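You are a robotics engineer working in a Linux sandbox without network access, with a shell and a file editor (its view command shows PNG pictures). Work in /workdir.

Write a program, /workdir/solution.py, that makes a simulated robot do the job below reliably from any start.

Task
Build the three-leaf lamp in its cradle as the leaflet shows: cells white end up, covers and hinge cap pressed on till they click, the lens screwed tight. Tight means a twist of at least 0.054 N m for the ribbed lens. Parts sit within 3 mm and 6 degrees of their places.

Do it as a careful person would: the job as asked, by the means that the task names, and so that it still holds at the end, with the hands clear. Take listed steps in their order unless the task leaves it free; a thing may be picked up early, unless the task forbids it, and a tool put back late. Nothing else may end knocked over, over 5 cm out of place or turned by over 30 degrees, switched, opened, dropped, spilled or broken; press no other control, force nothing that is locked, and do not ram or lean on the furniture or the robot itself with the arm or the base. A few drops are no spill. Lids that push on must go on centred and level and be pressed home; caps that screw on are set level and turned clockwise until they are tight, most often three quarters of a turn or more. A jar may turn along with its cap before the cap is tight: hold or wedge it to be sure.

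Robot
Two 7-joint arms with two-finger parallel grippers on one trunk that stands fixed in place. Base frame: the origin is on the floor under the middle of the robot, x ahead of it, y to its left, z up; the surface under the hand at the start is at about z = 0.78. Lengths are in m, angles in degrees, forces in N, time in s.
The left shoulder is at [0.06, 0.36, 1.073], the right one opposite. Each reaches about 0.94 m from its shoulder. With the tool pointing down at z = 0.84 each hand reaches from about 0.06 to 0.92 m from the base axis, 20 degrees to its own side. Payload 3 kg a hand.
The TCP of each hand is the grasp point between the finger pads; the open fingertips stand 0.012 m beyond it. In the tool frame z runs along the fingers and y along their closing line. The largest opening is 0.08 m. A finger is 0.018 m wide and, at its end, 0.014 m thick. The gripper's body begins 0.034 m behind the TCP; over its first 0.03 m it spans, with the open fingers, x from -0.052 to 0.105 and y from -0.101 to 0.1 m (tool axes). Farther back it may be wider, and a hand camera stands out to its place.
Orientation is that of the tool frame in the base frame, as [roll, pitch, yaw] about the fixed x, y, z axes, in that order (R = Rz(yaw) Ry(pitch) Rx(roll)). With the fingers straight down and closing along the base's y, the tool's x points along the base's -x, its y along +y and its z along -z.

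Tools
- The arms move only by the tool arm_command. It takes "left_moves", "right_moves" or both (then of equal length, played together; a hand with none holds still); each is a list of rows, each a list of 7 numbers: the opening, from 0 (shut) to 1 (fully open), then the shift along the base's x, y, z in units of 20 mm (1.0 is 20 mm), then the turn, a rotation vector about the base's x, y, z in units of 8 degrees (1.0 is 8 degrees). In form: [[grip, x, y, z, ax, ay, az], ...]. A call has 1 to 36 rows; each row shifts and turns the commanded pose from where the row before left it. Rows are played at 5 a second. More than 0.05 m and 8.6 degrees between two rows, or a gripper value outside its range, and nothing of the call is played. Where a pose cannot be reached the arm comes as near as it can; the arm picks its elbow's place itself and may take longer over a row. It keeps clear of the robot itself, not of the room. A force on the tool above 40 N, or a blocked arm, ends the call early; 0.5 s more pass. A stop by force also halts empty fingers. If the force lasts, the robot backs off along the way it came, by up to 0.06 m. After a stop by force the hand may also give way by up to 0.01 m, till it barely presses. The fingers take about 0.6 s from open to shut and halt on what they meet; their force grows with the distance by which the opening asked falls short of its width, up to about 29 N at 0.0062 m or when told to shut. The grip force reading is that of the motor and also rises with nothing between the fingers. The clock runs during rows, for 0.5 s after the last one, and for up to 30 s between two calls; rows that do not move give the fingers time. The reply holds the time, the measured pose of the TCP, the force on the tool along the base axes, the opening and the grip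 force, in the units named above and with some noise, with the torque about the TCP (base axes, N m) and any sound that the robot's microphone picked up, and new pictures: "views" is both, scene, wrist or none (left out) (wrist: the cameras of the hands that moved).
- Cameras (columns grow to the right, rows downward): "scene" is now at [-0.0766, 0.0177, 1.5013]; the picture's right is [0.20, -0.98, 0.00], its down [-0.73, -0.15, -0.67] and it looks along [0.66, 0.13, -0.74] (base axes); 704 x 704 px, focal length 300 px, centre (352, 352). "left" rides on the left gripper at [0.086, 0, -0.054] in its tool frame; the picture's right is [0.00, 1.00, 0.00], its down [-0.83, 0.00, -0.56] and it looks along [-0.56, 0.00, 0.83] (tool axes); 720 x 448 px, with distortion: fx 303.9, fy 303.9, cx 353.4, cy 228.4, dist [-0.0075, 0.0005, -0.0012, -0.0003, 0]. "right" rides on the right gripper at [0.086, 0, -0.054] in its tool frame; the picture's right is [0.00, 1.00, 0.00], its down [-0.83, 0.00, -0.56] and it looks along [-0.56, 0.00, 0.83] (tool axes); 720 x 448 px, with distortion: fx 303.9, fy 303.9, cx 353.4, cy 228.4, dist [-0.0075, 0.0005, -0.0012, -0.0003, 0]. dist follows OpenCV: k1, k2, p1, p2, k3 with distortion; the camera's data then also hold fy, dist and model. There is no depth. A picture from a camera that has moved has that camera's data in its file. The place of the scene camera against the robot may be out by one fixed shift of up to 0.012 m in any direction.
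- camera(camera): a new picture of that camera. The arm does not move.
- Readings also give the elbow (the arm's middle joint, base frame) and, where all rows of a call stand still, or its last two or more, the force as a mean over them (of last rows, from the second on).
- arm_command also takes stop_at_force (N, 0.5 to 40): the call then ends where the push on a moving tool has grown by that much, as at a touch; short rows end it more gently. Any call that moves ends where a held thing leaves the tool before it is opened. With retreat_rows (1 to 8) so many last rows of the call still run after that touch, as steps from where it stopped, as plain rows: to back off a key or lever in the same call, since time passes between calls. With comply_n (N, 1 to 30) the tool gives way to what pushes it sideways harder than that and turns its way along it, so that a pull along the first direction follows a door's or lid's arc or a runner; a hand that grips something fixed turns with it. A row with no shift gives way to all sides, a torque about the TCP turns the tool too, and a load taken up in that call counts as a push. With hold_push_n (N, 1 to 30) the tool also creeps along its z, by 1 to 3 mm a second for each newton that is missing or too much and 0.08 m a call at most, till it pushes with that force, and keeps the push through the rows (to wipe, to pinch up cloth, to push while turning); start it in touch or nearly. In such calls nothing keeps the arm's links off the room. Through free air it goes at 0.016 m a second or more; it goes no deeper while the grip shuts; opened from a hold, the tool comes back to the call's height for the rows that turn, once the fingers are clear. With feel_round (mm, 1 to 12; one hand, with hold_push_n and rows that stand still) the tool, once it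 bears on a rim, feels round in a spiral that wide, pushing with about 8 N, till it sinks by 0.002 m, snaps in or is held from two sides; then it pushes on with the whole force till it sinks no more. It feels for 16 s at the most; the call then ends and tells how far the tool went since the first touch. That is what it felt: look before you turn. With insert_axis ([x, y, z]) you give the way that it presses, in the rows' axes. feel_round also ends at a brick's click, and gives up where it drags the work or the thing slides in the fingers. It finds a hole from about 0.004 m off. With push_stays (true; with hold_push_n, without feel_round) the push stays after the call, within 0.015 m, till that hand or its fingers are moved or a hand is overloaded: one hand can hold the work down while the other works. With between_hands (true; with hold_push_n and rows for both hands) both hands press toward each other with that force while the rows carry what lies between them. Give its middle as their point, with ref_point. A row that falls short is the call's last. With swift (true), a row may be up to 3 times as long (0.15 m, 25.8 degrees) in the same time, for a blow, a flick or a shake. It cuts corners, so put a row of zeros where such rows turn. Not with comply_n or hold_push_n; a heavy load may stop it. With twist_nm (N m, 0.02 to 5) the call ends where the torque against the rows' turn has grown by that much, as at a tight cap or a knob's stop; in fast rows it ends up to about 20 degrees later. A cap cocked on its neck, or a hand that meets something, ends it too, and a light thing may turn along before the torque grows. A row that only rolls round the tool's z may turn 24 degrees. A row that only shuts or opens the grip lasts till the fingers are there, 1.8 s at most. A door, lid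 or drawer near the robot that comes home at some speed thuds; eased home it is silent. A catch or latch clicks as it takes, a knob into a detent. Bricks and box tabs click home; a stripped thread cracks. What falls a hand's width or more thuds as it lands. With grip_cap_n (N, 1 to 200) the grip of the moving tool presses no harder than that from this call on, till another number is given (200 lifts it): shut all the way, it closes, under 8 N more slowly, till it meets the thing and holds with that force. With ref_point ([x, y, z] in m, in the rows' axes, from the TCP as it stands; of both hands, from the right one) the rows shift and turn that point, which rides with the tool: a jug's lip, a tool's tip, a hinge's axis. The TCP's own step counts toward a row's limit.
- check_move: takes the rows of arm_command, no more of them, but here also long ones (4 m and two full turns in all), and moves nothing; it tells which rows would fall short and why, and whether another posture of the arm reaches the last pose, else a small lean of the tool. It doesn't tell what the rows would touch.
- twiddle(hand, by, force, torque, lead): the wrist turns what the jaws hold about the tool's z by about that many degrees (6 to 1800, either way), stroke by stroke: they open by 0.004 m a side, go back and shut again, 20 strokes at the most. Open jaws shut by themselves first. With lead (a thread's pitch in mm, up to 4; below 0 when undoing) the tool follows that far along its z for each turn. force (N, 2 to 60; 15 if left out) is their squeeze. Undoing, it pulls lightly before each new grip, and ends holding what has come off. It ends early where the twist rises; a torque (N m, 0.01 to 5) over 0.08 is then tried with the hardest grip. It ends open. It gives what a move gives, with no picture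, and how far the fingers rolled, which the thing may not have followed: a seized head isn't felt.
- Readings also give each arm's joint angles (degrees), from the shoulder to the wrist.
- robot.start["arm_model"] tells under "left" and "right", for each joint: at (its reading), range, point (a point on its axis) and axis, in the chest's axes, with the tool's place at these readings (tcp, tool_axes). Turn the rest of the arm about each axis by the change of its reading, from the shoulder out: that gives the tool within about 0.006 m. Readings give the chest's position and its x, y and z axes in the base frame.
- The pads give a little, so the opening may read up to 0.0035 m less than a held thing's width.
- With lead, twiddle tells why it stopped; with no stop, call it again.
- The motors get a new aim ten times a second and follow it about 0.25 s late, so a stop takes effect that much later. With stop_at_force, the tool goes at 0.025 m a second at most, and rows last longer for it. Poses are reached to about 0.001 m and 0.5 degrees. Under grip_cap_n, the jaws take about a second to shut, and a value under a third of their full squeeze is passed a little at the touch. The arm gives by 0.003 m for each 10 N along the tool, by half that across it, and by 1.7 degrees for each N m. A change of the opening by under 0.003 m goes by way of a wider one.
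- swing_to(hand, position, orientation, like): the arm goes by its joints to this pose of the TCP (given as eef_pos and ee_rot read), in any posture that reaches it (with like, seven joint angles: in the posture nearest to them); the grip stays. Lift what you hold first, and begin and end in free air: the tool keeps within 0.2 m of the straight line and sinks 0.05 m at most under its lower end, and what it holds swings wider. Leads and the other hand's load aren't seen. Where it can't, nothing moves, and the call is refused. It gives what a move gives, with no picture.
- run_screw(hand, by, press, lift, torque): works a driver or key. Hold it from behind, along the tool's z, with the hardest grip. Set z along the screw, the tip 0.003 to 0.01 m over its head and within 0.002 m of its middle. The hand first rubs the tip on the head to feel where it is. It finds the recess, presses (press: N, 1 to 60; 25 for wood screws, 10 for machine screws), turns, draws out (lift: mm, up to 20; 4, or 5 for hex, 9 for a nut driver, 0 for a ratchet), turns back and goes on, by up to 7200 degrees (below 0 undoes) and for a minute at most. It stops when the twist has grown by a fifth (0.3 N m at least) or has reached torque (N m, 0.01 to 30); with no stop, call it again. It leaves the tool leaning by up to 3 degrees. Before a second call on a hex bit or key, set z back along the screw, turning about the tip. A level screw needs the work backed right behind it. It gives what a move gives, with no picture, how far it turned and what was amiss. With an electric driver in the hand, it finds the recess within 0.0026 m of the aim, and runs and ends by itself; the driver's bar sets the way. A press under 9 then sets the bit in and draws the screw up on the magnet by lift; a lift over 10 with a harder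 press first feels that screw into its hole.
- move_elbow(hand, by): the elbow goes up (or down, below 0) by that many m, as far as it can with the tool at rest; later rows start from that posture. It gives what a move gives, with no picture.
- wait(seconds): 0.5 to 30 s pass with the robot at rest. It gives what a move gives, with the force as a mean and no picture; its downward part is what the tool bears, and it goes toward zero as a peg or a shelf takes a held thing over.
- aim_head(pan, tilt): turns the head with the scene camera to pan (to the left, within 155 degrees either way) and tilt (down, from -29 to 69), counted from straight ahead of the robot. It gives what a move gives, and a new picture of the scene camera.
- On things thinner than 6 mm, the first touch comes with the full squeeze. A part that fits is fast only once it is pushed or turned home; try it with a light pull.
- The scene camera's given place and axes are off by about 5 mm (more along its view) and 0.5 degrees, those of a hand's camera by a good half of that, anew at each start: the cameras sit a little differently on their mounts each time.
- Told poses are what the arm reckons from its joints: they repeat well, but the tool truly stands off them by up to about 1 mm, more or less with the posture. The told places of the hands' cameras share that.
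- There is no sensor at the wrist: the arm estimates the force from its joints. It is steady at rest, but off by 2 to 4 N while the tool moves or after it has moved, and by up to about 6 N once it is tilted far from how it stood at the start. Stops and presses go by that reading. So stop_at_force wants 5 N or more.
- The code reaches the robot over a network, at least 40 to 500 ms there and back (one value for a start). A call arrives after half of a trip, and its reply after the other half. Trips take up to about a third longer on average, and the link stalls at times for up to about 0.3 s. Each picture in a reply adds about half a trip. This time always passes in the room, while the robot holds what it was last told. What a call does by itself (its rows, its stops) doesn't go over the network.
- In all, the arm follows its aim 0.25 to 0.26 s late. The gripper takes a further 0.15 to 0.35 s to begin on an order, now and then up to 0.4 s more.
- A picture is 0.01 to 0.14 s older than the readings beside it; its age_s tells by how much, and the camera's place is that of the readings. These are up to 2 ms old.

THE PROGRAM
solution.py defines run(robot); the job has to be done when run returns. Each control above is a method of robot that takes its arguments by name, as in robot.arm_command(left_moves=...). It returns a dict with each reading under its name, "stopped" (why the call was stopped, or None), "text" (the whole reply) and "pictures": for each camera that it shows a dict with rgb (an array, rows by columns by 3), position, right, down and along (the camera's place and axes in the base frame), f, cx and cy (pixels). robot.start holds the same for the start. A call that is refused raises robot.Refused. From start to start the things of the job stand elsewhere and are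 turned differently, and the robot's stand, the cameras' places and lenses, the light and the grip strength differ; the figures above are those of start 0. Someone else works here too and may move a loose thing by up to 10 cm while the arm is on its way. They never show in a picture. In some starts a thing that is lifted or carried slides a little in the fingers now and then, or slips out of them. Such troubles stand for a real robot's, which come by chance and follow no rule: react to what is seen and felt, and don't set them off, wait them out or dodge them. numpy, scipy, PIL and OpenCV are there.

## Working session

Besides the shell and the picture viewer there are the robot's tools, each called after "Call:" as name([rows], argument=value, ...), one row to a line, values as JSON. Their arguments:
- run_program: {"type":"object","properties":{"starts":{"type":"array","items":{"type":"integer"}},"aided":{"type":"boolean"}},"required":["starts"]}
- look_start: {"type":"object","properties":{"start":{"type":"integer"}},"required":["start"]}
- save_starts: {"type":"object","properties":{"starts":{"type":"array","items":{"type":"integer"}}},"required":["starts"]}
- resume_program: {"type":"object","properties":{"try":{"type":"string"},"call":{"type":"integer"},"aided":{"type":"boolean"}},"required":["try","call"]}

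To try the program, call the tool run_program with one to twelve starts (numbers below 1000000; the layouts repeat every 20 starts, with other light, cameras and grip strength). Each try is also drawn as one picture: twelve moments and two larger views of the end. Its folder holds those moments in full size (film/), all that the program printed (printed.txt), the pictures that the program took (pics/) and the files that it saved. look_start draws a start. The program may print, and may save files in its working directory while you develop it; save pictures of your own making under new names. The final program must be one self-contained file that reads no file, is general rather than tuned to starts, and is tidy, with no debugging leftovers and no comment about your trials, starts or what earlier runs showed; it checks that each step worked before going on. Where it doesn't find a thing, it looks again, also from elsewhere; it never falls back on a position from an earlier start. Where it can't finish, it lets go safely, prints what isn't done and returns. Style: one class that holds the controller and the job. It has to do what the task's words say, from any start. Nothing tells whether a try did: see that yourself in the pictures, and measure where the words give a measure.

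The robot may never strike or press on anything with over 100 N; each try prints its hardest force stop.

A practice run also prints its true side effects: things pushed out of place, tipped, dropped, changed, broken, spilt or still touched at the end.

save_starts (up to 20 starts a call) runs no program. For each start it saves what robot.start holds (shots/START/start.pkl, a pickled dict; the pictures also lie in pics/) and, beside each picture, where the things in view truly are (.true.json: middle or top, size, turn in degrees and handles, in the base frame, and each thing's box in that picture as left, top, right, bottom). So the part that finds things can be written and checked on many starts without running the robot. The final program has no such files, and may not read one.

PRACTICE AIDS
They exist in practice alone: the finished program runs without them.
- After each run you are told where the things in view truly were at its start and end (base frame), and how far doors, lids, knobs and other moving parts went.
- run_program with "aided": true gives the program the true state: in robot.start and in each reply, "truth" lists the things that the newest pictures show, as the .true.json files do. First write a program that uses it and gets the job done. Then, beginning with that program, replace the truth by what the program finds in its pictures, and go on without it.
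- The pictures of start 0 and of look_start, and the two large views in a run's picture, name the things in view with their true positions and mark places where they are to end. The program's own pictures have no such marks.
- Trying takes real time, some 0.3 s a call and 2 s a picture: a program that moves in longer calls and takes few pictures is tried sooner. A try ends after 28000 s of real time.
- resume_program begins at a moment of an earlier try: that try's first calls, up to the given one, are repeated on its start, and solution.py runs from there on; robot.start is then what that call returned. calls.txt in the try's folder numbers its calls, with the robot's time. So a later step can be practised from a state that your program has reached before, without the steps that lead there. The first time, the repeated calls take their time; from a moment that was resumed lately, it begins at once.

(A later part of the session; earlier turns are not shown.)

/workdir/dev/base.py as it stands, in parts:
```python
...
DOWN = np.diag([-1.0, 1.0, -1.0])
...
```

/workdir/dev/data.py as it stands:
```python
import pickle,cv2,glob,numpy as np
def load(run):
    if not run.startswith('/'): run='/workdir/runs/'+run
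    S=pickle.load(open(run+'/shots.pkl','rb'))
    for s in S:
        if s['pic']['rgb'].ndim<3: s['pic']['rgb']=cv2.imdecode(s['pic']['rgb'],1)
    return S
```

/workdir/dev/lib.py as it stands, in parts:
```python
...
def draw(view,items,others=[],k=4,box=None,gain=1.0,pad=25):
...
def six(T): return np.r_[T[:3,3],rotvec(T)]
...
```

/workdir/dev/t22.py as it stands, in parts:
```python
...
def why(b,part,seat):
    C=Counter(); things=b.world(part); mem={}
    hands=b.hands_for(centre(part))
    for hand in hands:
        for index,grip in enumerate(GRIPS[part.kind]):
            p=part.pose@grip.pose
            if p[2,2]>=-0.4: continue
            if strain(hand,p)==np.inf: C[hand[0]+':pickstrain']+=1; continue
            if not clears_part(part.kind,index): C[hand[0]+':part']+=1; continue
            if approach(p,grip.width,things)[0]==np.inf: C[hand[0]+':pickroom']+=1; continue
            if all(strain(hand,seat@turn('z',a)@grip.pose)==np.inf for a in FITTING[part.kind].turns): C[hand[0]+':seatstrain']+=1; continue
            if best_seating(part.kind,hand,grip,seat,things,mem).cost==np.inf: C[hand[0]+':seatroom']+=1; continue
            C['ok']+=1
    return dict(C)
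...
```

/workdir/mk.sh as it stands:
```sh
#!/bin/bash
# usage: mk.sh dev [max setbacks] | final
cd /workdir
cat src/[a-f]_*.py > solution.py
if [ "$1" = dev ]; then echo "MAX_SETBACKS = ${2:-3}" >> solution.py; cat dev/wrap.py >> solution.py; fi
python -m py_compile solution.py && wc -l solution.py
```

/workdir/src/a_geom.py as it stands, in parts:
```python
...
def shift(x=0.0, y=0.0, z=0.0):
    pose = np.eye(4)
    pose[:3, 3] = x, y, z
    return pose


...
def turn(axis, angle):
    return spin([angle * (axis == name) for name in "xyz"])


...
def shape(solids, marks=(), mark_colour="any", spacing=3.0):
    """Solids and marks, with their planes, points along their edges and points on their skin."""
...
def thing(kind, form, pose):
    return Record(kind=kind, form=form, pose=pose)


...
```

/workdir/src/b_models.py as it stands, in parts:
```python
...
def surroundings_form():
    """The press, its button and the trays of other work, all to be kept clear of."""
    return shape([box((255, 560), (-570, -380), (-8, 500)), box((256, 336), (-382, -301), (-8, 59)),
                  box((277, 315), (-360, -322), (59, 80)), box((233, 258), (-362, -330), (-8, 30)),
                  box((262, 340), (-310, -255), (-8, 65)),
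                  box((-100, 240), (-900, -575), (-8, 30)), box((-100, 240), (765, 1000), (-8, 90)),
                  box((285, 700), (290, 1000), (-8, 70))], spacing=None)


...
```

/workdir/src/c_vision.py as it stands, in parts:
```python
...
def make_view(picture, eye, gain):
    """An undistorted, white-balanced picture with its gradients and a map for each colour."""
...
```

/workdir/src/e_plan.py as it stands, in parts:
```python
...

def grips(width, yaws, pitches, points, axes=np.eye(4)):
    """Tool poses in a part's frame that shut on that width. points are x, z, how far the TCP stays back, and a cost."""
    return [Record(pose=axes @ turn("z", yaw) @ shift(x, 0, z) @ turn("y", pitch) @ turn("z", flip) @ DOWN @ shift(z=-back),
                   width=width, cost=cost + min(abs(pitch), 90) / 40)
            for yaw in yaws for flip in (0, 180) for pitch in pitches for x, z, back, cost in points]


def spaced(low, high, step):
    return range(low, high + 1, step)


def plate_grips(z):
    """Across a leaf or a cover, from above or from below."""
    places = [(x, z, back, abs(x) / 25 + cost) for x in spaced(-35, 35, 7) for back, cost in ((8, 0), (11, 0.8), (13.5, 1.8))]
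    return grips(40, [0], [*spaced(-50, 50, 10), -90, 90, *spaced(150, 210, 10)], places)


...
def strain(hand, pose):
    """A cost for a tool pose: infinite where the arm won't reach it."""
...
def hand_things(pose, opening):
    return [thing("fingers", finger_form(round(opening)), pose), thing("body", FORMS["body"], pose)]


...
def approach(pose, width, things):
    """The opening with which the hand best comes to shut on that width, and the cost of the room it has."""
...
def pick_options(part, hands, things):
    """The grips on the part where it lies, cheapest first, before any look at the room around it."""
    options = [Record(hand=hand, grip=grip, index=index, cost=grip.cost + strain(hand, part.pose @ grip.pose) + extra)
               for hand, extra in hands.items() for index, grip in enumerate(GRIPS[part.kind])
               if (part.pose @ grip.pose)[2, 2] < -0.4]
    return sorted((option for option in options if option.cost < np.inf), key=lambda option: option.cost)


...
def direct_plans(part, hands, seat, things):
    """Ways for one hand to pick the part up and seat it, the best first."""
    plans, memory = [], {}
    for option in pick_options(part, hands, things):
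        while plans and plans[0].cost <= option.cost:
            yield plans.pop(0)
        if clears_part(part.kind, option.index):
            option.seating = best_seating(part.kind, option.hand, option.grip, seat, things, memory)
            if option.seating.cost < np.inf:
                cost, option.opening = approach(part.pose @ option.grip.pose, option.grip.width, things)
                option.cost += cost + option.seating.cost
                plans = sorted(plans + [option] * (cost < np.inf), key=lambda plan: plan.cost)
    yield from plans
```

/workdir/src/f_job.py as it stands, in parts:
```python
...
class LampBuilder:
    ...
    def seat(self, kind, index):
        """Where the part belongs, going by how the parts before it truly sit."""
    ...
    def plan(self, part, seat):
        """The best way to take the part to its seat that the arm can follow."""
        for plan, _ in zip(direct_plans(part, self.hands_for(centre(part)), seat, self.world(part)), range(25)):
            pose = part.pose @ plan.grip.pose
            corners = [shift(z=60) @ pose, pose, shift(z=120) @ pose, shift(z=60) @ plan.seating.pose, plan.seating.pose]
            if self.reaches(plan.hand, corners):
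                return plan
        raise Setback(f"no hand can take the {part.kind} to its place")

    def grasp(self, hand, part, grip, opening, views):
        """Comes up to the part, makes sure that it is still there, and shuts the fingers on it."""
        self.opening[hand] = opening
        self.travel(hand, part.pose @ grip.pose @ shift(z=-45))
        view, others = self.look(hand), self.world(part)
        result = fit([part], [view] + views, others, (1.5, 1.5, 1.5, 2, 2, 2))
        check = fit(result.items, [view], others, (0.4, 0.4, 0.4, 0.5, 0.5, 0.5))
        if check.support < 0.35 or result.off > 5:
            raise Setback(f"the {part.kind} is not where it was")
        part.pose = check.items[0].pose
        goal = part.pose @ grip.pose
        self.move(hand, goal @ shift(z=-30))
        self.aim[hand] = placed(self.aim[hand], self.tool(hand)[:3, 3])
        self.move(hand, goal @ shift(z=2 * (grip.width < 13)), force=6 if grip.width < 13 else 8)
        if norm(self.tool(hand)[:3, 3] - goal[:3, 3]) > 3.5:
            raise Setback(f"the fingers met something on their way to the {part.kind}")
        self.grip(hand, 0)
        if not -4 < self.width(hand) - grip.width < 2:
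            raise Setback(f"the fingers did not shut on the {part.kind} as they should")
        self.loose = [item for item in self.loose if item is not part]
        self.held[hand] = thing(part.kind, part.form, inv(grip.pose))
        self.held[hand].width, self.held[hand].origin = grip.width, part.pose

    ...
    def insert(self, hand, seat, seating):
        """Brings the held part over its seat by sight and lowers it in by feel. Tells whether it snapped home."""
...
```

View /workdir/v/a.png

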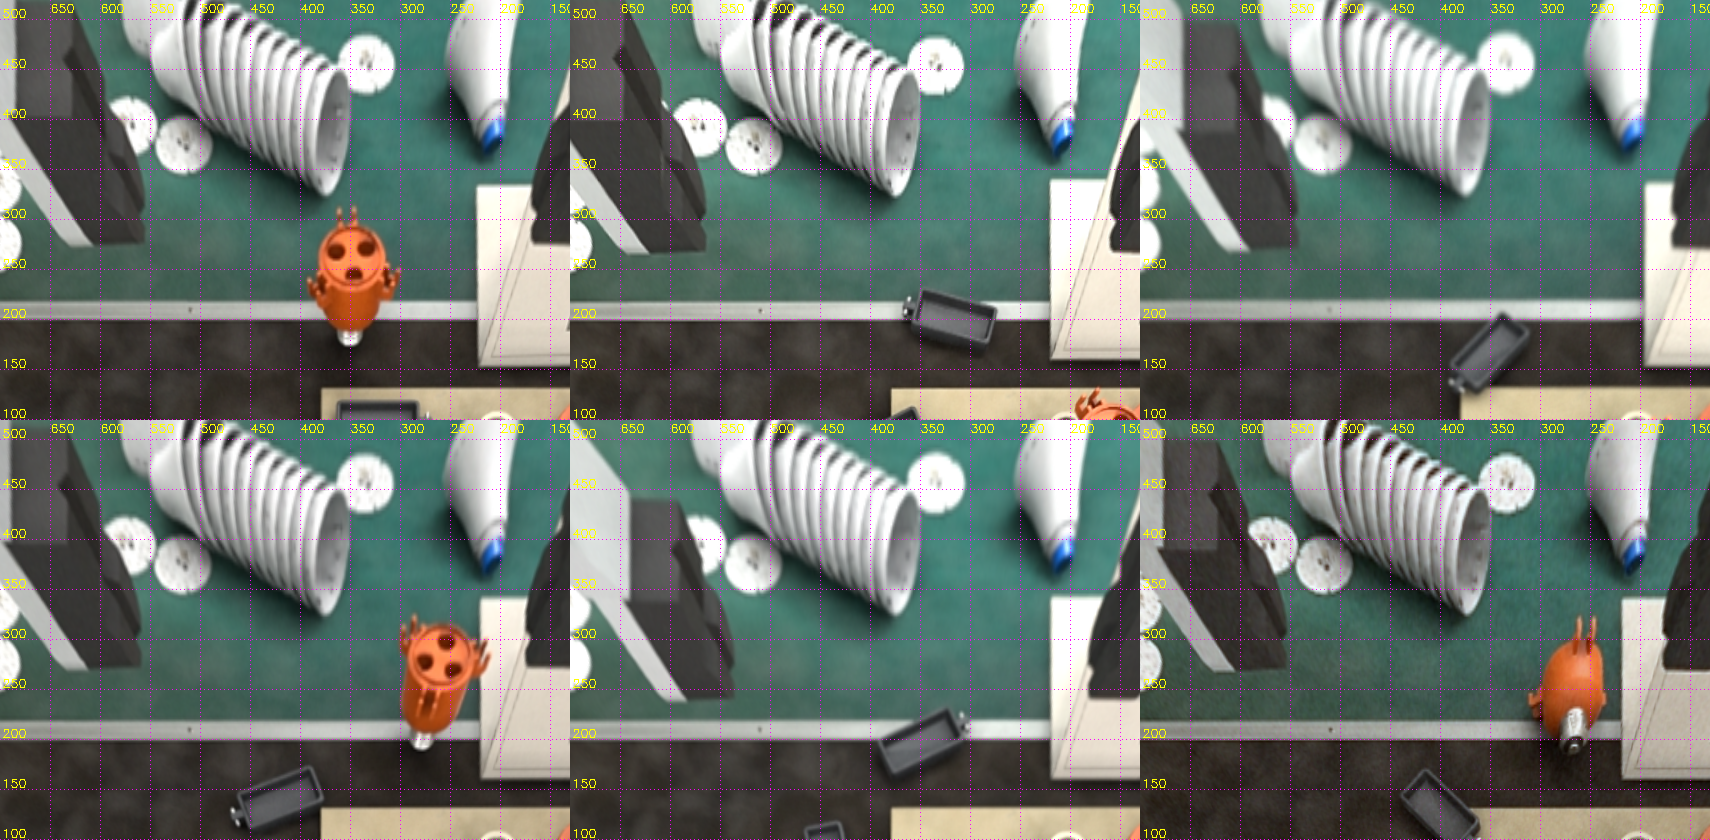

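```bash
cd /workdir; python - <<'EOF'
p='src/b_models.py'; s=open(p).read()
s=s.replace("box((285, 700), (290, 1000), (-8, 70))","box((320, 700), (330, 1000), (-8, 65))")
open(p,'w').write(s)
p='src/e_plan.py'; s=open(p).read()
s=s.replace('''def grips(width, yaws, pitches, points, axes=np.eye(4)):
    """Tool poses in a part's frame that shut on that width. points are x, z, how far the TCP stays back, and a cost."""
    return [Record(pose=axes @ turn("z", yaw) @ shift(x, 0, z) @ turn("y", pitch) @ turn("z", flip) @ DOWN @ shift(z=-back),
                   width=width, cost=cost + min(abs(pitch), 90) / 40)
            for yaw in yaws for flip in (0, 180) for pitch in pitches for x, z, back, cost in points]
''','''def grips(width, yaws, pitches, points, axes=np.eye(4), roll=0):
    """Tool poses in a part's frame that shut on that width. points are x, z, how far the TCP stays back, and a cost.

    With a roll the tool takes the part askew; the part then rights itself between the pads.
    """
    poses = [(axes @ turn("z", yaw) @ shift(x, 0, z) @ turn("y", pitch) @ turn("z", flip) @ DOWN @ shift(z=-back),
              cost + min(abs(pitch), 90) / 40)
             for yaw in yaws for flip in (0, 180) for pitch in pitches for x, z, back, cost in points]
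    return [Record(pose=pose, take=pose @ shift(z=12) @ turn("x", roll) @ shift(z=-12), width=width, cost=cost)
            for pose, cost in poses]
''')
s=s.replace("""    return grips(40, [0], [*spaced(-50, 50, 10), -90, 90, *spaced(150, 210, 10)], places)""",
"""    askew = [grip for roll in (-6, 6)
             for grip in grips(40, [0], spaced(-40, 40, 20), [(x, z, 11, 2 + abs(x) / 25) for x in spaced(-35, 35, 7)], roll=roll)]
    return grips(40, [0], [*spaced(-50, 50, 10), -90, 90, *spaced(150, 210, 10)], places) + askew""")
s=s.replace("strain(hand, part.pose @ grip.pose) + extra","strain(hand, part.pose @ grip.take) + extra")
s=s.replace("approach(part.pose @ option.grip.pose,","approach(part.pose @ option.grip.take,")
open(p,'w').write(s)
p='src/f_job.py'; s=open(p).read()
s=s.replace("pose = part.pose @ plan.grip.pose","pose = part.pose @ plan.grip.take").replace("part.pose @ grip.pose @ shift(z=-45)","part.pose @ grip.take @ shift(z=-45)").replace("goal = part.pose @ grip.pose","goal = part.pose @ grip.take")
open(p,'w').write(s)
p='dev/t22.py'; s=open(p).read()
s=s.replace("p=part.pose@grip.pose","p=part.pose@grip.take")
open(p,'w').write(s)
EOF
cd dev; python t22.py 0 3 6 15 17 19; cd ..; ./mk.sh dev 3
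```

```text
0 cover 0 [ 690.  -121.   779.5] 56 tilt 0 {'l:pickstrain': 520, 'l:pickroom': 426, 'r:pickroom': 394, 'r:part': 8, 'r:pickstrain': 544} [('rails', 0)]
3 cover 2 [ 718.  -271.   784.5] -108 tilt 18 {'r:pickstrain': 473, 'r:pickroom': 458, 'r:part': 15} [('rails', 24)]
6 cover 2 [ 607.  -226.   784.5] 90 tilt 18 {'r:pickroom': 875, 'r:part': 30, 'r:pickstrain': 41} []
19 cover 1 [ 795.  -405.   780.5] -61 tilt 0 {'r:pickroom': 701, 'r:part': 15, 'r:pickstrain': 230} [('rails', 0), ('surroundings', 7), ('cover', 28)]
1422 solution.py
```

Call:
run_program(starts=[13], aided=true)

```text
start 13: the program ran to its end; ended at 39 s after 26 calls; force stops 0; side effects: none; picture: runs/013_start13/film.png
truly, at the start (base frame, m): orange hub middle [0.693, 0.359, 0.817], turned 119.0 degrees; purple cell middle [0.453, 0.245, 0.813], turned -90.0 degrees; grey leaf middle [0.411, 0.288, 0.794], turned -91.0 degrees; light strip middle [0.447, -0.205, 0.8], turned -90.0 degrees; purple cell middle [0.453, 0.2, 0.813], turned -90.0 degrees; grey leaf middle [0.502, 0.312, 0.794], turned 23.0 degrees; light strip middle [0.525, -0.205, 0.8], turned -90.0 degrees; purple cell middle [0.453, 0.155, 0.813], turned -90.0 degrees; grey leaf middle [0.603, 0.315, 0.794], turned 90.0 degrees; light strip middle [0.603, -0.205, 0.8], turned -90.0 degrees; opal cover middle [0.432, -0.304, 0.794], turned 2.0 degrees; opal cover middle [0.55, -0.368, 0.794], turned -1.0 degrees; opal cover middle [0.683, -0.362, 0.791], turned 160.0 degrees; orange hinge cap middle [0.593, 0.096, 0.801], turned -90.0 degrees; ribbed lens middle [0.593, -0.092, 0.801], turned -90.0 degrees; green press button middle [0.796, -0.341, 0.857], slid to -0.0 (shut 0.0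, open 0.005)
truly, at the end (base frame, m): orange hub middle [0.693, 0.359, 0.817], turned 119.0 degrees; purple cell middle [0.453, 0.245, 0.813], turned -90.0 degrees; grey leaf middle [0.411, 0.288, 0.794], turned -91.0 degrees; light strip middle [0.447, -0.205, 0.8], turned -90.0 degrees; purple cell middle [0.453, 0.2, 0.813], turned -90.0 degrees; grey leaf middle [0.502, 0.312, 0.794], turned 23.0 degrees; light strip middle [0.525, -0.205, 0.8], turned -90.0 degrees; purple cell middle [0.453, 0.155, 0.813], turned -90.0 degrees; grey leaf middle [0.603, 0.315, 0.794], turned 90.0 degrees; light strip middle [0.603, -0.205, 0.8], turned -90.0 degrees; opal cover middle [0.432, -0.304, 0.794], turned 2.0 degrees; opal cover middle [0.55, -0.368, 0.794], turned -1.0 degrees; opal cover middle [0.683, -0.362, 0.791], turned 160.0 degrees; orange hinge cap middle [0.593, 0.096, 0.801], turned -90.0 degrees; ribbed lens middle [0.593, -0.092, 0.801], turned -90.0 degrees; lamp cradle middle [0.522, 0.0, 0.825], turned -90.0 degrees
truly, parts that move: green press button slides from 0 (shut) to 5 (open) mm: -0 at the start, -0 to -0 on the way, -0 at the end; battery lead turns from 0 (shut) to 110 (open) degrees: -0 at the start, -0 to -0 on the way, -0 at the end
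 = self.locate(kind, seat)
                  ~~~~~~~~~~~^^^^^^^^^^^^
  File "solution.py", line 1388, in locate
    r = super().locate(kind, *a); p = r[0]
  File "solution.py", line 1090, in locate
    spots.sort(key=lambda spot: norm(spot - self.last_seen.get(kind, spots[2])))
    ~~~~~~~~~~^^^^^^^^^^^^^^^^^^^^^^^^^^^^^^^^^^^^^^^^^^^^^^^^^^^^^^^^^^^^^^^^^^
  File "solution.py", line 1090, in <lambda>
    spots.sort(key=lambda spot: norm(spot - self.last_seen.get(kind, spots[2])))
                                                                     ~~~~~^^^
IndexError: list index out of range
```

```bash
cd /workdir; cat runs/013_start13/log.txt | head -30; python - <<'EOF'
p='src/f_job.py'; s=open(p).read()
s=s.replace("spots.sort(key=lambda spot: norm(spot - self.last_seen.get(kind, spots[2])))","spots.sort(key=lambda spot: norm(spot - self.last_seen.get(kind, seat[:3, 3])))")
open(p,'w').write(s)
EOF
./mk.sh dev 3
```

```text
== find_station () call 0 t 0 cpu 1 v 0
cradle (500.8 -0.1 787.5 | yaw -0.0 tilt 0.0) t 38.7 cpu 20
   hub 0.84 (697.4 362.2 780.1 | yaw 89.1 tilt 0.7)
   cap 0.88 (592.2 95.6 788.4 | yaw -1.3 tilt 1.1)
   cell 0.84 (450.6 154.4 789.2 | yaw 0.8 tilt 2.2)
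   cell 0.75 (450.0 200.3 789.2 | yaw 0.2 tilt 3.2)
   cell 0.62 (453.9 242.8 789.0 | yaw 0.2 tilt 2.9)
   leaf 0.83 (601.9 321.7 786.7 | yaw -90.9 tilt 5.5)
   leaf 0.96 (410.5 281.6 787.8 | yaw 88.8 tilt 0.8)
   leaf 0.97 (507.0 314.8 787.5 | yaw -156.3 tilt 1.6)
   cover 0.96 (430.6 -303.8 789.1 | yaw 1.9 tilt 6.6)
   lens 0.75 (592.4 -92.7 787.3 | yaw -0.5 tilt 0.9)
   cover 0.94 (549.0 -367.9 790.5 | yaw 178.8 tilt 7.8)
   strip 1.13 (446.1 -205.3 797.7 | yaw 90.0 tilt 2.7)
   cover 0.92 (681.6 -363.2 785.7 | yaw 159.6 tilt 7.2)
   strip 1.10 (524.0 -205.5 797.8 | yaw 90.0 tilt 1.2)
   strip 1.07 (602.0 -205.6 797.7 | yaw 90.2 tilt 0.2)
== install ('hub', 0) call 26 t 38.7 cpu 20 v 12
Traceback (most recent call last):
  File "solution.py", line 1419, in run
    try: d.build()
         ~~~~~~~^^
  File "solution.py", line 1327, in build
    while steps and self.persist(*steps[0][1:]):
                    ~~~~~~~~~~~~^^^^^^^^^^^^^^^
  File "solution.py", line 1416, in persist
    return super().persist(logged, *a)
           ~~~~~~~~~~~~~~~^^^^^^^^^^^^
  File "solution.py", line 1313, in persist
    step(*arguments)
1422 solution.py
```

Call:
run_program(starts=[13], aided=true)

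```text
start 13: the program ran to its end; ended at 39 s after 26 calls; force stops 0; side effects: none; picture: runs/014_start13/film.png
truly, at the start (base frame, m): orange hub middle [0.693, 0.359, 0.817], turned 119.0 degrees; purple cell middle [0.453, 0.245, 0.813], turned -90.0 degrees; grey leaf middle [0.411, 0.288, 0.794], turned -91.0 degrees; light strip middle [0.447, -0.205, 0.8], turned -90.0 degrees; purple cell middle [0.453, 0.2, 0.813], turned -90.0 degrees; grey leaf middle [0.502, 0.312, 0.794], turned 23.0 degrees; light strip middle [0.525, -0.205, 0.8], turned -90.0 degrees; purple cell middle [0.453, 0.155, 0.813], turned -90.0 degrees; grey leaf middle [0.603, 0.315, 0.794], turned 90.0 degrees; light strip middle [0.603, -0.205, 0.8], turned -90.0 degrees; opal cover middle [0.432, -0.304, 0.794], turned 2.0 degrees; opal cover middle [0.55, -0.368, 0.794], turned -1.0 degrees; opal cover middle [0.683, -0.362, 0.791], turned 160.0 degrees; orange hinge cap middle [0.593, 0.096, 0.801], turned -90.0 degrees; ribbed lens middle [0.593, -0.092, 0.801], turned -90.0 degrees; green press button middle [0.796, -0.341, 0.857], slid to -0.0 (shut 0.0, open 0.005)
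truly, at the end (base frame, m): orange hub middle [0.693, 0.359, 0.817], turned 119.0 degrees; purple cell middle [0.453, 0.245, 0.813], turned -90.0 degrees; grey leaf middle [0.411, 0.288, 0.794], turned -91.0 degrees; light strip middle [0.447, -0.205, 0.8], turned -90.0 degrees; purple cell middle [0.453, 0.2, 0.813], turned -90.0 degrees; grey leaf middle [0.502, 0.312, 0.794], turned 23.0 degrees; light strip middle [0.525, -0.205, 0.8], turned -90.0 degrees; purple cell middle [0.453, 0.155, 0.813], turned -90.0 degrees; grey leaf middle [0.603, 0.315, 0.794], turned 90.0 degrees; light strip middle [0.603, -0.205, 0.8], turned -90.0 degrees; opal cover middle [0.432, -0.304, 0.794], turned 2.0 degrees; opal cover middle [0.55, -0.368, 0.794], turned -1.0 degrees; opal cover middle [0.683, -0.362, 0.791], turned 160.0 degrees; orange hinge cap middle [0.593, 0.096, 0.801], turned -90.0 degrees; ribbed lens middle [0.593, -0.092, 0.801], turned -90.0 degrees; lamp cradle middle [0.522, 0.0, 0.825], turned -90.0 degrees
truly, parts that move: green press button slides from 0 (shut) to 5 (open) mm: -0 at the start, -0 to -0 on the way, -0 at the end; battery lead turns from 0 (shut) to 110 (open) degrees: -0 at the start, -0 to -0 on the way, -0 at the end
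 "solution.py", line 1313, in persist
    step(*arguments)
    ~~~~^^^^^^^^^^^^
  File "solution.py", line 1411, in logged
    try: step(*a)
         ~~~~^^^^
  File "solution.py", line 1248, in install
    part, views = self.locate(kind, seat)
                  ~~~~~~~~~~~^^^^^^^^^^^^
  File "solution.py", line 1388, in locate
    r = super().locate(kind, *a); p = r[0]
  File "solution.py", line 1091, in locate
    spots = [(self.last_seen[kind] * (1, 1, 0), 0)] * (kind in self.last_seen) + [(spot, yaw) for yaw in (0, -60) for spot in spots]
              ~~~~~~~~~~~~~~^^^^^^
KeyError: 'hub'
```

```bash
cd /workdir; python - <<'EOF'
p='src/f_job.py'; s=open(p).read()
s=s.replace("""        spots = [(self.last_seen[kind] * (1, 1, 0), 0)] * (kind in self.last_seen) + [(spot, yaw) for yaw in (0, -60) for spot in spots]
""","""        spots = [(spot, yaw) for yaw in (0, -60) for spot in spots]
        if kind in self.last_seen:
            spots.insert(0, (self.last_seen[kind] * (1, 1, 0), 0))
""")
open(p,'w').write(s)
EOF
./mk.sh dev 3; python -m pyflakes solution.py 2>&1 | head
```

```text
1424 solution.py
python3.13: No module named pyflakes
```

Call:
run_program(starts=[13], aided=true)

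```text
start 13: the program ran to its end; ended at 182 s after 109 calls; force stops 0; side effects: tl cell1 is still touched; picture: runs/015_start13/film.png
truly, at the start (base frame, m): orange hub middle [0.693, 0.359, 0.817], turned 119.0 degrees; purple cell middle [0.453, 0.245, 0.813], turned -90.0 degrees; grey leaf middle [0.411, 0.288, 0.794], turned -91.0 degrees; light strip middle [0.447, -0.205, 0.8], turned -90.0 degrees; purple cell middle [0.453, 0.2, 0.813], turned -90.0 degrees; grey leaf middle [0.502, 0.312, 0.794], turned 23.0 degrees; light strip middle [0.525, -0.205, 0.8], turned -90.0 degrees; purple cell middle [0.453, 0.155, 0.813], turned -90.0 degrees; grey leaf middle [0.603, 0.315, 0.794], turned 90.0 degrees; light strip middle [0.603, -0.205, 0.8], turned -90.0 degrees; opal cover middle [0.432, -0.304, 0.794], turned 2.0 degrees; opal cover middle [0.55, -0.368, 0.794], turned -1.0 degrees; opal cover middle [0.683, -0.362, 0.791], turned 160.0 degrees; orange hinge cap middle [0.593, 0.096, 0.801], turned -90.0 degrees; ribbed lens middle [0.593, -0.092, 0.801], turned -90.0 degrees; green press button middle [0.796, -0.341, 0.857], slid to -0.0 (shut 0.0, open 0.005)
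truly, at the end (base frame, m): orange hub middle [0.499, -0.005, 0.834], turned 147.0 degrees; purple cell middle [0.511, 0.013, 0.906], turned -86.0 degrees; grey leaf middle [0.411, 0.288, 0.794], turned -91.0 degrees; light strip middle [0.447, -0.205, 0.8], turned -90.0 degrees; purple cell middle [0.453, 0.2, 0.813], turned -91.0 degrees; grey leaf middle [0.502, 0.312, 0.794], turned 23.0 degrees; light strip middle [0.525, -0.205, 0.8], turned -90.0 degrees; purple cell middle [0.512, 0.014, 0.856], turned -77.0 degrees; grey leaf middle [0.603, 0.315, 0.794], turned 90.0 degrees; light strip middle [0.603, -0.205, 0.8], turned -90.0 degrees; opal cover middle [0.432, -0.304, 0.794], turned 2.0 degrees; opal cover middle [0.55, -0.368, 0.794], turned -1.0 degrees; opal cover middle [0.683, -0.362, 0.791], turned 160.0 degrees; orange hinge cap middle [0.593, 0.096, 0.801], turned -90.0 degrees; ribbed lens middle [0.593, -0.092, 0.801], turned -90.0 degrees; lamp cradle middle [0.522, 0.0, 0.825], turned -90.0 degrees
truly, parts that move: green press button slides from 0 (shut) to 5 (open) mm: -0 at the start, -0 to -0 on the way, -0 at the end; battery lead turns from 0 (shut) to 110 (open) degrees: -0 at the start, -0 to -0 on the way, -0 at the end
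setback: the cell does not sit right
setback: the left hand did not get where it was sent (None)
dev stop
```

```bash
cd /workdir; tail -n +18 runs/015_start13/log.txt | cut -c1-230
```

```text
   strip 1.07 (602.5 -204.8 797.4 | yaw 90.4 tilt 0.4)
== install ('hub', 0) call 26 t 38.4 cpu 21 v 12
  located v14 hub 0.89 (698.3 362.6 780.8 | yaw 89.2 tilt 0.4) est-true [ 5.2 10.1  1.3] true yaw 119.0 tilt 0
  plan left cost 2.33 grip [-2.3 -3.9 56. ] [-0. -0. -1.] w 56 open 70 drop 0
   #35 arm_command left [701.6 360.1 835.9] F [0.9, -0.6, 2.2] w 0.07 stop: None heard: None
  grasped v15 (698.3 362.9 780.4 | yaw 89.2 tilt 0.2) est-true [ 5.3 10.6  0.9] true yaw 119.0 tilt 0 width 54.9
   register v16 [-0.1  0.1 -0.1] bias [-0.1  0.1 -0.1]
   held v16 change [-0.7  0.  -0.2  0.1  0.1 -0.1] to seat (0.2 -0.4 53.4 | yaw -0.3 tilt 0.1) est-true [-0.4 11.3  0.5] true yaw 150.0 tilt 0
   register v17 [-0.1  0.1  0.1] bias [-0.2  0.2  0. ]
   held v17 change [-0.1 -0.   0.  -0.1 -0.1 -0. ] to seat (0.4 0.2 33.2 | yaw 0.2 tilt 0.0) est-true [-0.1 12.   0.3] true yaw 150.0 tilt 0
   #43 arm_command left [504.4  -0.7 852.1] F [-0.5, -0.7, 3.3] w 0.0549 stop: stopped in row 4 (left hand): the force on the tool changed by as much as was asked; the c heard: None
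   register v18 [ 0.1 -0.1 -0.3] bias [-0.1  0.1 -0.3]
   held v18 change [ 0.1  0.  -0.  -0.   0.1 -0.1] to seat (-0.2 0.4 0.4 | yaw 0.2 tilt 0.2) est-true [ 0.  11.3  0.5] true yaw 150.0 tilt 0
   register v19 [-0.2  0.2  0.2] bias [-0.3  0.3 -0.1]
  inspect v19 0.56 (-0.6 -0.2 0.6 | yaw 0.2 tilt 0.5) est-true [ 0.3 11.3  0.6] true yaw 150.0 tilt 0
== install ('cell', 0) call 48 t 87.2 cpu 24 v 19
  located v21 cell 0.64 (451.9 155.8 789.6 | yaw -179.1 tilt 0.9) est-true [-1.   0.4  0.8] true yaw -90.0 tilt 0
  plan left cost 2.07 grip [ 0. -0. 44.] [-0.  0. -1.] w 14 open 28 drop 10
   #57 arm_command left [452.8 155.2 832.8] F [0.1, -1.3, 2.7] w 0.0283 stop: None heard: None
  grasped v22 (452.1 156.0 788.9 | yaw -179.1 tilt 1.1) est-true [-0.7  0.6  0.1] true yaw -90.0 tilt 0 width 13.3
   register v23 [ 0.2 -0.2  0.2] bias [-0.1  0.1  0.1]
   held v23 change [-1.5  0.   0.5  0.1  0.  -0. ] to seat (-0.5 2.4 63.8 | yaw 0.1 tilt 0.3) est-true [-0.1 -1.1 -0.2] true yaw -76.0 tilt 1
   register v24 [-0.   0.1 -0. ] bias [-0.1  0.2  0.1]
   held v24 change [-0.7 -0.   0.5 -0.3  1.   0. ] to seat (0.2 -0.8 42.6 | yaw 0.1 tilt 1.3) est-true [ 0.6 -0.7 -1.5] true yaw -76.0 tilt 1
   #65 arm_command left [507.   14.2 886.9] F [-0.3, 0.0, 3.9] w 0.0133 stop: None heard: None
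   register v25 [-0.  -0.3 -0.1] bias [-0.1 -0.1 -0. ]
   held v25 change [ 0.2  0.  -0.1  0.   0.4  0. ] to seat (-0.2 -0.5 10.2 | yaw -0.0 tilt 0.4) est-true [-0.1 -0.5 -0.8] true yaw -76.0 tilt 3
   register v26 [ 0.1  0.2 -0.1] bias [-0.1  0.1 -0.1]
  inspect v26 0.70 (0.3 -1.4 1.5 | yaw -0.1 tilt 4.3) est-true [-1.  -0.   0.4] true yaw -76.0 tilt 2
  SETBACK the cell does not sit right call 70 v 26
  located v30 cell 0.65 (453.5 199.5 789.0 | yaw 1.0 tilt 1.1) est-true [ 0.2 -0.2  0.2] true yaw -90.0 tilt 0
  plan left cost 2.02 grip [-0.  0. 44.] [ 0. -0. -1.] w 14 open 28 drop 10
   #85 arm_command left [452.7 200.3 833.1] F [0.0, -1.3, 2.6] w 0.0283 stop: None heard: None
  grasped v31 (453.0 199.8 789.0 | yaw 0.9 tilt 0.1) est-true [-0.  -0.2  0.2] true yaw -90.0 tilt 0 width 13.3
   register v32 [-0.   0.   0.2] bias [-0.1  0.1  0.1]
   held v32 change [-1.6  0.   0.7  0.3  1.7 -0. ] to seat (-0.7 -0.9 63.4 | yaw -0.4 tilt 1.9) est-true [-0.3 -1.3 -0.7] true yaw -76.0 tilt 0
  SETBACK the left hand did not get where it was sent (None) call 90 v 32
   #93 arm_command left [452.7 200.8 832.7] F [2.2, -2.7, 5.2] w 0.0133 stop: stopped in row 3 (left hand): the force on the tool changed by as much as was asked; the c heard: None
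  located v34 cell 0.65 (453.3 244.4 789.7 | yaw -3.9 tilt 1.5) est-true [-0.1 -0.2  0.9] true yaw -90.0 tilt 0
  plan left cost 1.98 grip [-0.  0. 44.] [ 0. -0. -1.] w 14 open 28 drop 10
   #104 arm_command left [452.9 244.9 833.3] F [-0.1, -1.4, 3.7] w 0.028 stop: None heard: None
  grasped v35 (453.1 245.0 789.3 | yaw -4.0 tilt 0.3) est-true [-0.   0.   0.5] true yaw -90.0 tilt 0 width 13.3
   register v36 [ 0.2 -0.2 -0.2] bias [ 0.1 -0.1 -0.1]
   held v36 change [-1.5  0.   1.1  0.3  1.9 -0. ] to seat (-0.1 -0.3 62.2 | yaw -0.1 tilt 2.0) est-true [ 0.  -0.7 -0.9] true yaw -86.0 tilt 0
  SETBACK the left hand did not get where it was sent (None) call 109 v 36
end call 109 t 182.0 cpu 41
```

```bash
cd /workdir/dev; cat >> lib.py <<'EOF'
def rundir(run): return glob.glob(f'/workdir/runs/{int(run):03d}_*')[0] if str(run).isdigit() else glob.glob(f'/workdir/runs/{run}*')[0]
def V(run,n,mount=None,gain=None):
    d=pickle.load(open(f'{rundir(run)}/v{n:03d}.pkl','rb'))
    v=make_view(d['pic'],d['tool']@(d['mount'] if mount is None else mount),d['gain'] if gain is None else gain); v.tool=d['tool']; v.hand=d['hand']; v.d=d; v.picture=d['pic']
    v.fingers=hand_things(d['tool'],d['width'])[:1]+hand_things(*d['other'])
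    T=lambda e:thing(e[0],FORMS[e[0]],e[1])
    v.station=[T(e) for e in d['station']]; v.loose=[T(e) for e in d['loose']]; v.built={k:T(e) for k,e in d['built'].items()}
    v.held=[thing(e[0],FORMS[e[0]],d['tool']@e[1]) for k,e in d['held'].items() if k==d['hand']]
    v.world=v.station+list(v.built.values())+v.loose; v.truth=d['truth']; v.caller=d['caller']
    return v
def sheet(ims,cols=3,size=None,name='a'):
    h=max(i.shape[0] for i in ims); w=max(i.shape[1] for i in ims); rows=(len(ims)+cols-1)//cols
    out=np.zeros((rows*h,cols*w,3),np.uint8)
    for k,i in enumerate(ims): out[k//cols*h:k//cols*h+i.shape[0],k%cols*w:k%cols*w+i.shape[1]]=i
    Image.fromarray(out).save(f'/workdir/v/{name}.png')
def raw(v,gain=1.0): return np.clip(v.rgb*gain,0,255).astype(np.uint8)
EOF
python - <<'EOF'
from lib import *
ims=[]
for n in (23,32):
    v=V(15,n); r=fit(v.held,[v],v.world,(2, 0.4, 2, 1.5, 4, 1.5),v.tool); print(six(inv(v.tool)@r.motion@v.tool),r.support,r.detail)
    ims+=[draw(v,v.held,v.world,k=600,pad=12),draw(v,r.items,v.world,k=600,pad=12)]
v=V(15,26); seat=v.built['hub',0].pose@turn('z',60)@shift(14.5,0,36); it=thing('cell',FORMS['cell'],seat)
ims+=[draw(v,[it,v.built['hub',0]],v.station,k=600,pad=5)]
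sheet([i[:, :] for i in ims[:4]],4); 
a=np.array(Image.open('/workdir/v/a.png')); b=ims[4]; b=np.pad(b,((0,max(0,a.shape[0]-b.shape[0])),(0,0),(0,0)))[:a.shape[0]]
Image.fromarray(np.hstack([a,b])).save('/workdir/v/a.png')
EOF
```

```text
[-1.42 -0.    0.43  0.04 -0.01 -0.02] 0.7952000384295858 0.26283935290795973
[-1.58  0.01  0.67  0.34  1.71 -0.01] 0.7468045202120578 0.26171356334157475
```

View /workdir/v/a.png

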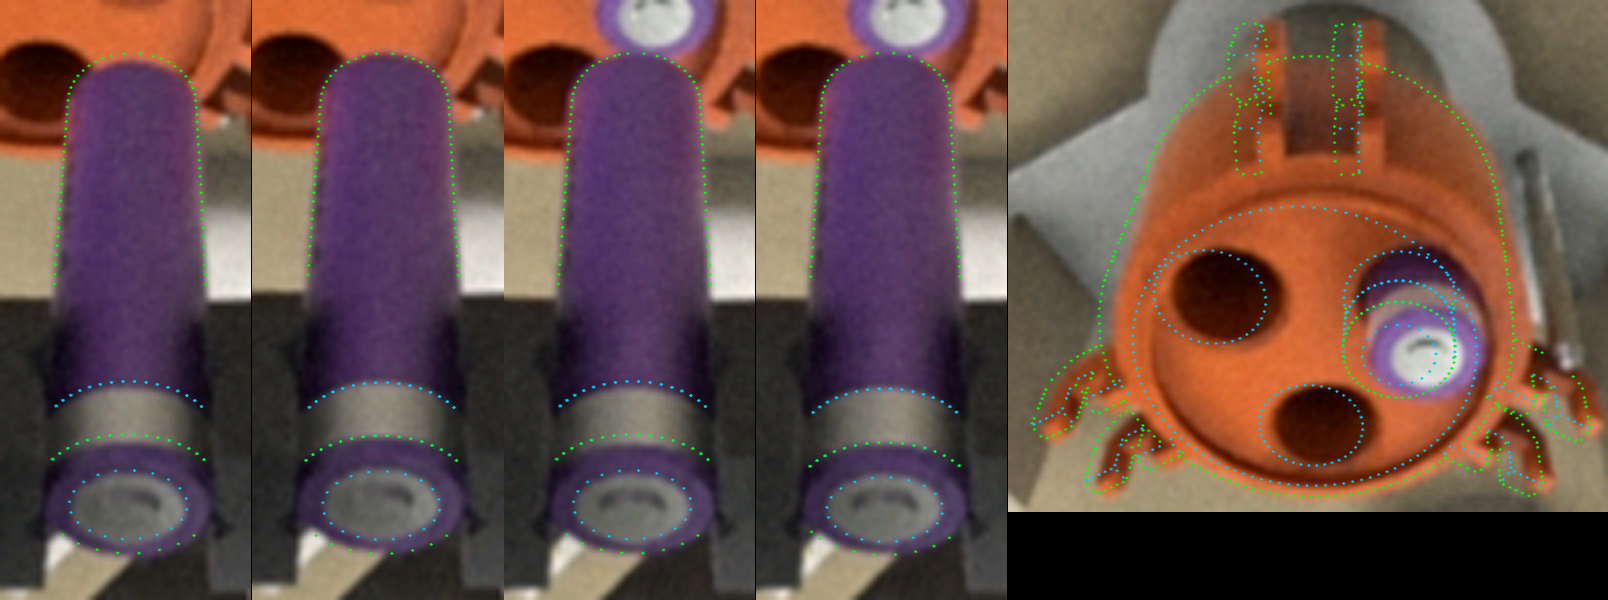

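```bash
cd /workdir; cat dev/opt.py | head -60
```

```text
from lib import *
from scipy.spatial import cKDTree
def optimise(build,p0,groups,iters=6,hold={},camspread=(0.6,)*3+(0.1,)*3,psig=1.0):
    """groups: Record(pose, views, others, spread); every view also gets its own small correction"""
    names=list(p0); x=np.array([p0[n] for n in names],float); x0=x.copy()
    sig=np.array([hold.get(n,psig) for n in names])
    for g in groups:
        g.x=np.zeros(6); g.vx=[np.zeros(6) for v in g.views]
    for it in range(iters):
        mk=lambda x: build(Record(**dict(zip(names,x))))
        F=mk(x); FD=[mk(x+0.15*np.eye(len(x))[i]) for i in range(len(x))]
        n=len(x)+sum(6+6*len(g.views) for g in groups)
        H=np.zeros((n,n)); b=np.zeros(n); k=len(x); H[:k,:k]=np.diag(sig**-2.); b[:k]=-(x-x0)/sig**2
        allr=[];sup=[]
        for g in groups:
            kg=k; k+=6; sp=np.array(g.spread,float)
            H[kg:k,kg:k]+=np.diag(sp**-2.); b[kg:k]-=g.x/sp**2
            g.items=[]
            for v,vx in zip(g.views,g.vx):
                cs=np.array(camspread,float); H[k:k+6,k:k+6]+=np.diag(cs**-2.); b[k:k+6]-=vx/cs**2
                T=g.pose@shift(*(g.x+vx)[:3])@spin((g.x+vx)[3:])
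                g.items.append(thing('x',F,T))
                e=visible_edges([thing('x',F,T)],v,g.others,700)
                if len(e.points)>5:
                    reach=6; prof,sl=edge_profiles(v,e,reach); off=np.arange(-reach,reach+1); rows=np.arange(len(prof))
                    fo=np.argmax((prof*np.exp(-off**2/(30 if it<2 else 12)))[:,1:-1],1)+1
                    be,at,af=(sl[rows,fo+j] for j in(-1,0,1)); r=off[fo]+np.clip(.5*(af-be)/np.maximum(2*at-be-af,1e-6),-.7,.7)
                    M=edge_motion(v,e,T); noise=np.hypot(.35,.12*norm(M[:,:3],axis=1))
                    w=prof[rows,fo]*e.lengths/15/noise**2/(1+(r/noise/(5 if it<2 else 2))**2)**2
                    J=np.zeros((len(r),n)); J[:,kg:kg+6]=M; J[:,k:k+6]=M
                    P=carry(inv(T),e.points); i0=cKDTree(F.points).query(P)[1]
                    key=lambda f,i=slice(None): np.c_[f.points[i],3*(f.first+f.second)[i]]
                    for j,fd in enumerate(FD):
                        d,i1=cKDTree(key(fd)).query(key(F,i0)); dp=fd.points[i1]-F.points[i0]
                        t=unit(F.steps[i0]); dp-=t*(dp*t).sum(1)[:,None]; dp[norm(dp,axis=1)>0.35]=0
                        J[:,j]=(M[:,:3]*dp).sum(1)/0.15
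                    H+=J.T@(w[:,None]*J); b+=J.T@(w*r); allr.append(r[prof[rows,fo]>.5]); sup.append(prof[:,reach-1:reach+2].max(1).mean())
                k+=6
        d=np.linalg.solve(H,b); x+=d[:len(x)]; k=len(x)
        for g in groups:
            g.x+=d[k:k+6]; k+=6
            for vx in g.vx: vx+=d[k:k+6]; k+=6
    sd=np.sqrt(np.diag(inv(H)))[:len(x)]
    print('med|r| %.2f support %.2f'%(np.median(abs(np.concatenate(allr))),np.mean(sup)),' '.join('%s=%.2f(%.2f)'%t for t in zip(names,x,sd)))
    return mk(x)
def grp(pose,views,others=[],spread=(2,2,2,1,1,2)): return Record(pose=pose,views=views,others=others,spread=spread)
def groups(kind,specs,form=None,spread=(1,1,1,1.5,1.5,2),init=(2,2,2,2,2,2),pick=None):
    G=[]
    for spec in specs:
        run,ii=spec.split(':'); V=getviews(glob.glob(f'/workdir/runs/{run}*')[0].split('/')[-1],idx=[int(i) for i in ii.split(',')])
        v=V[0]; T=truththings(v)
        it=min([t for t in T if t.kind==kind],key=lambda t:norm(centre(t)-carry(v.eye,[0,20,90])))
        others=[t for t in T if t is not it]+[v.cradle]
        oh='left' if v.hand=='right' else 'right'; st=v.shot['state']
        others.append(thing('hand',finger_form(round(st[oh+'_width']*1000)),toolpose(st,oh)))
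        it.form=form or it.form
        sp=np.array(init,float); sp[3:5]+=it.tilt
        f=fit([it],V,others,sp); g=grp(f.items[0].pose,V,others,spread); g.truth=it.pose; g.spec=spec; G.append(g)
    return G
def report(G,gain=1.1,n=6,k=600):
```

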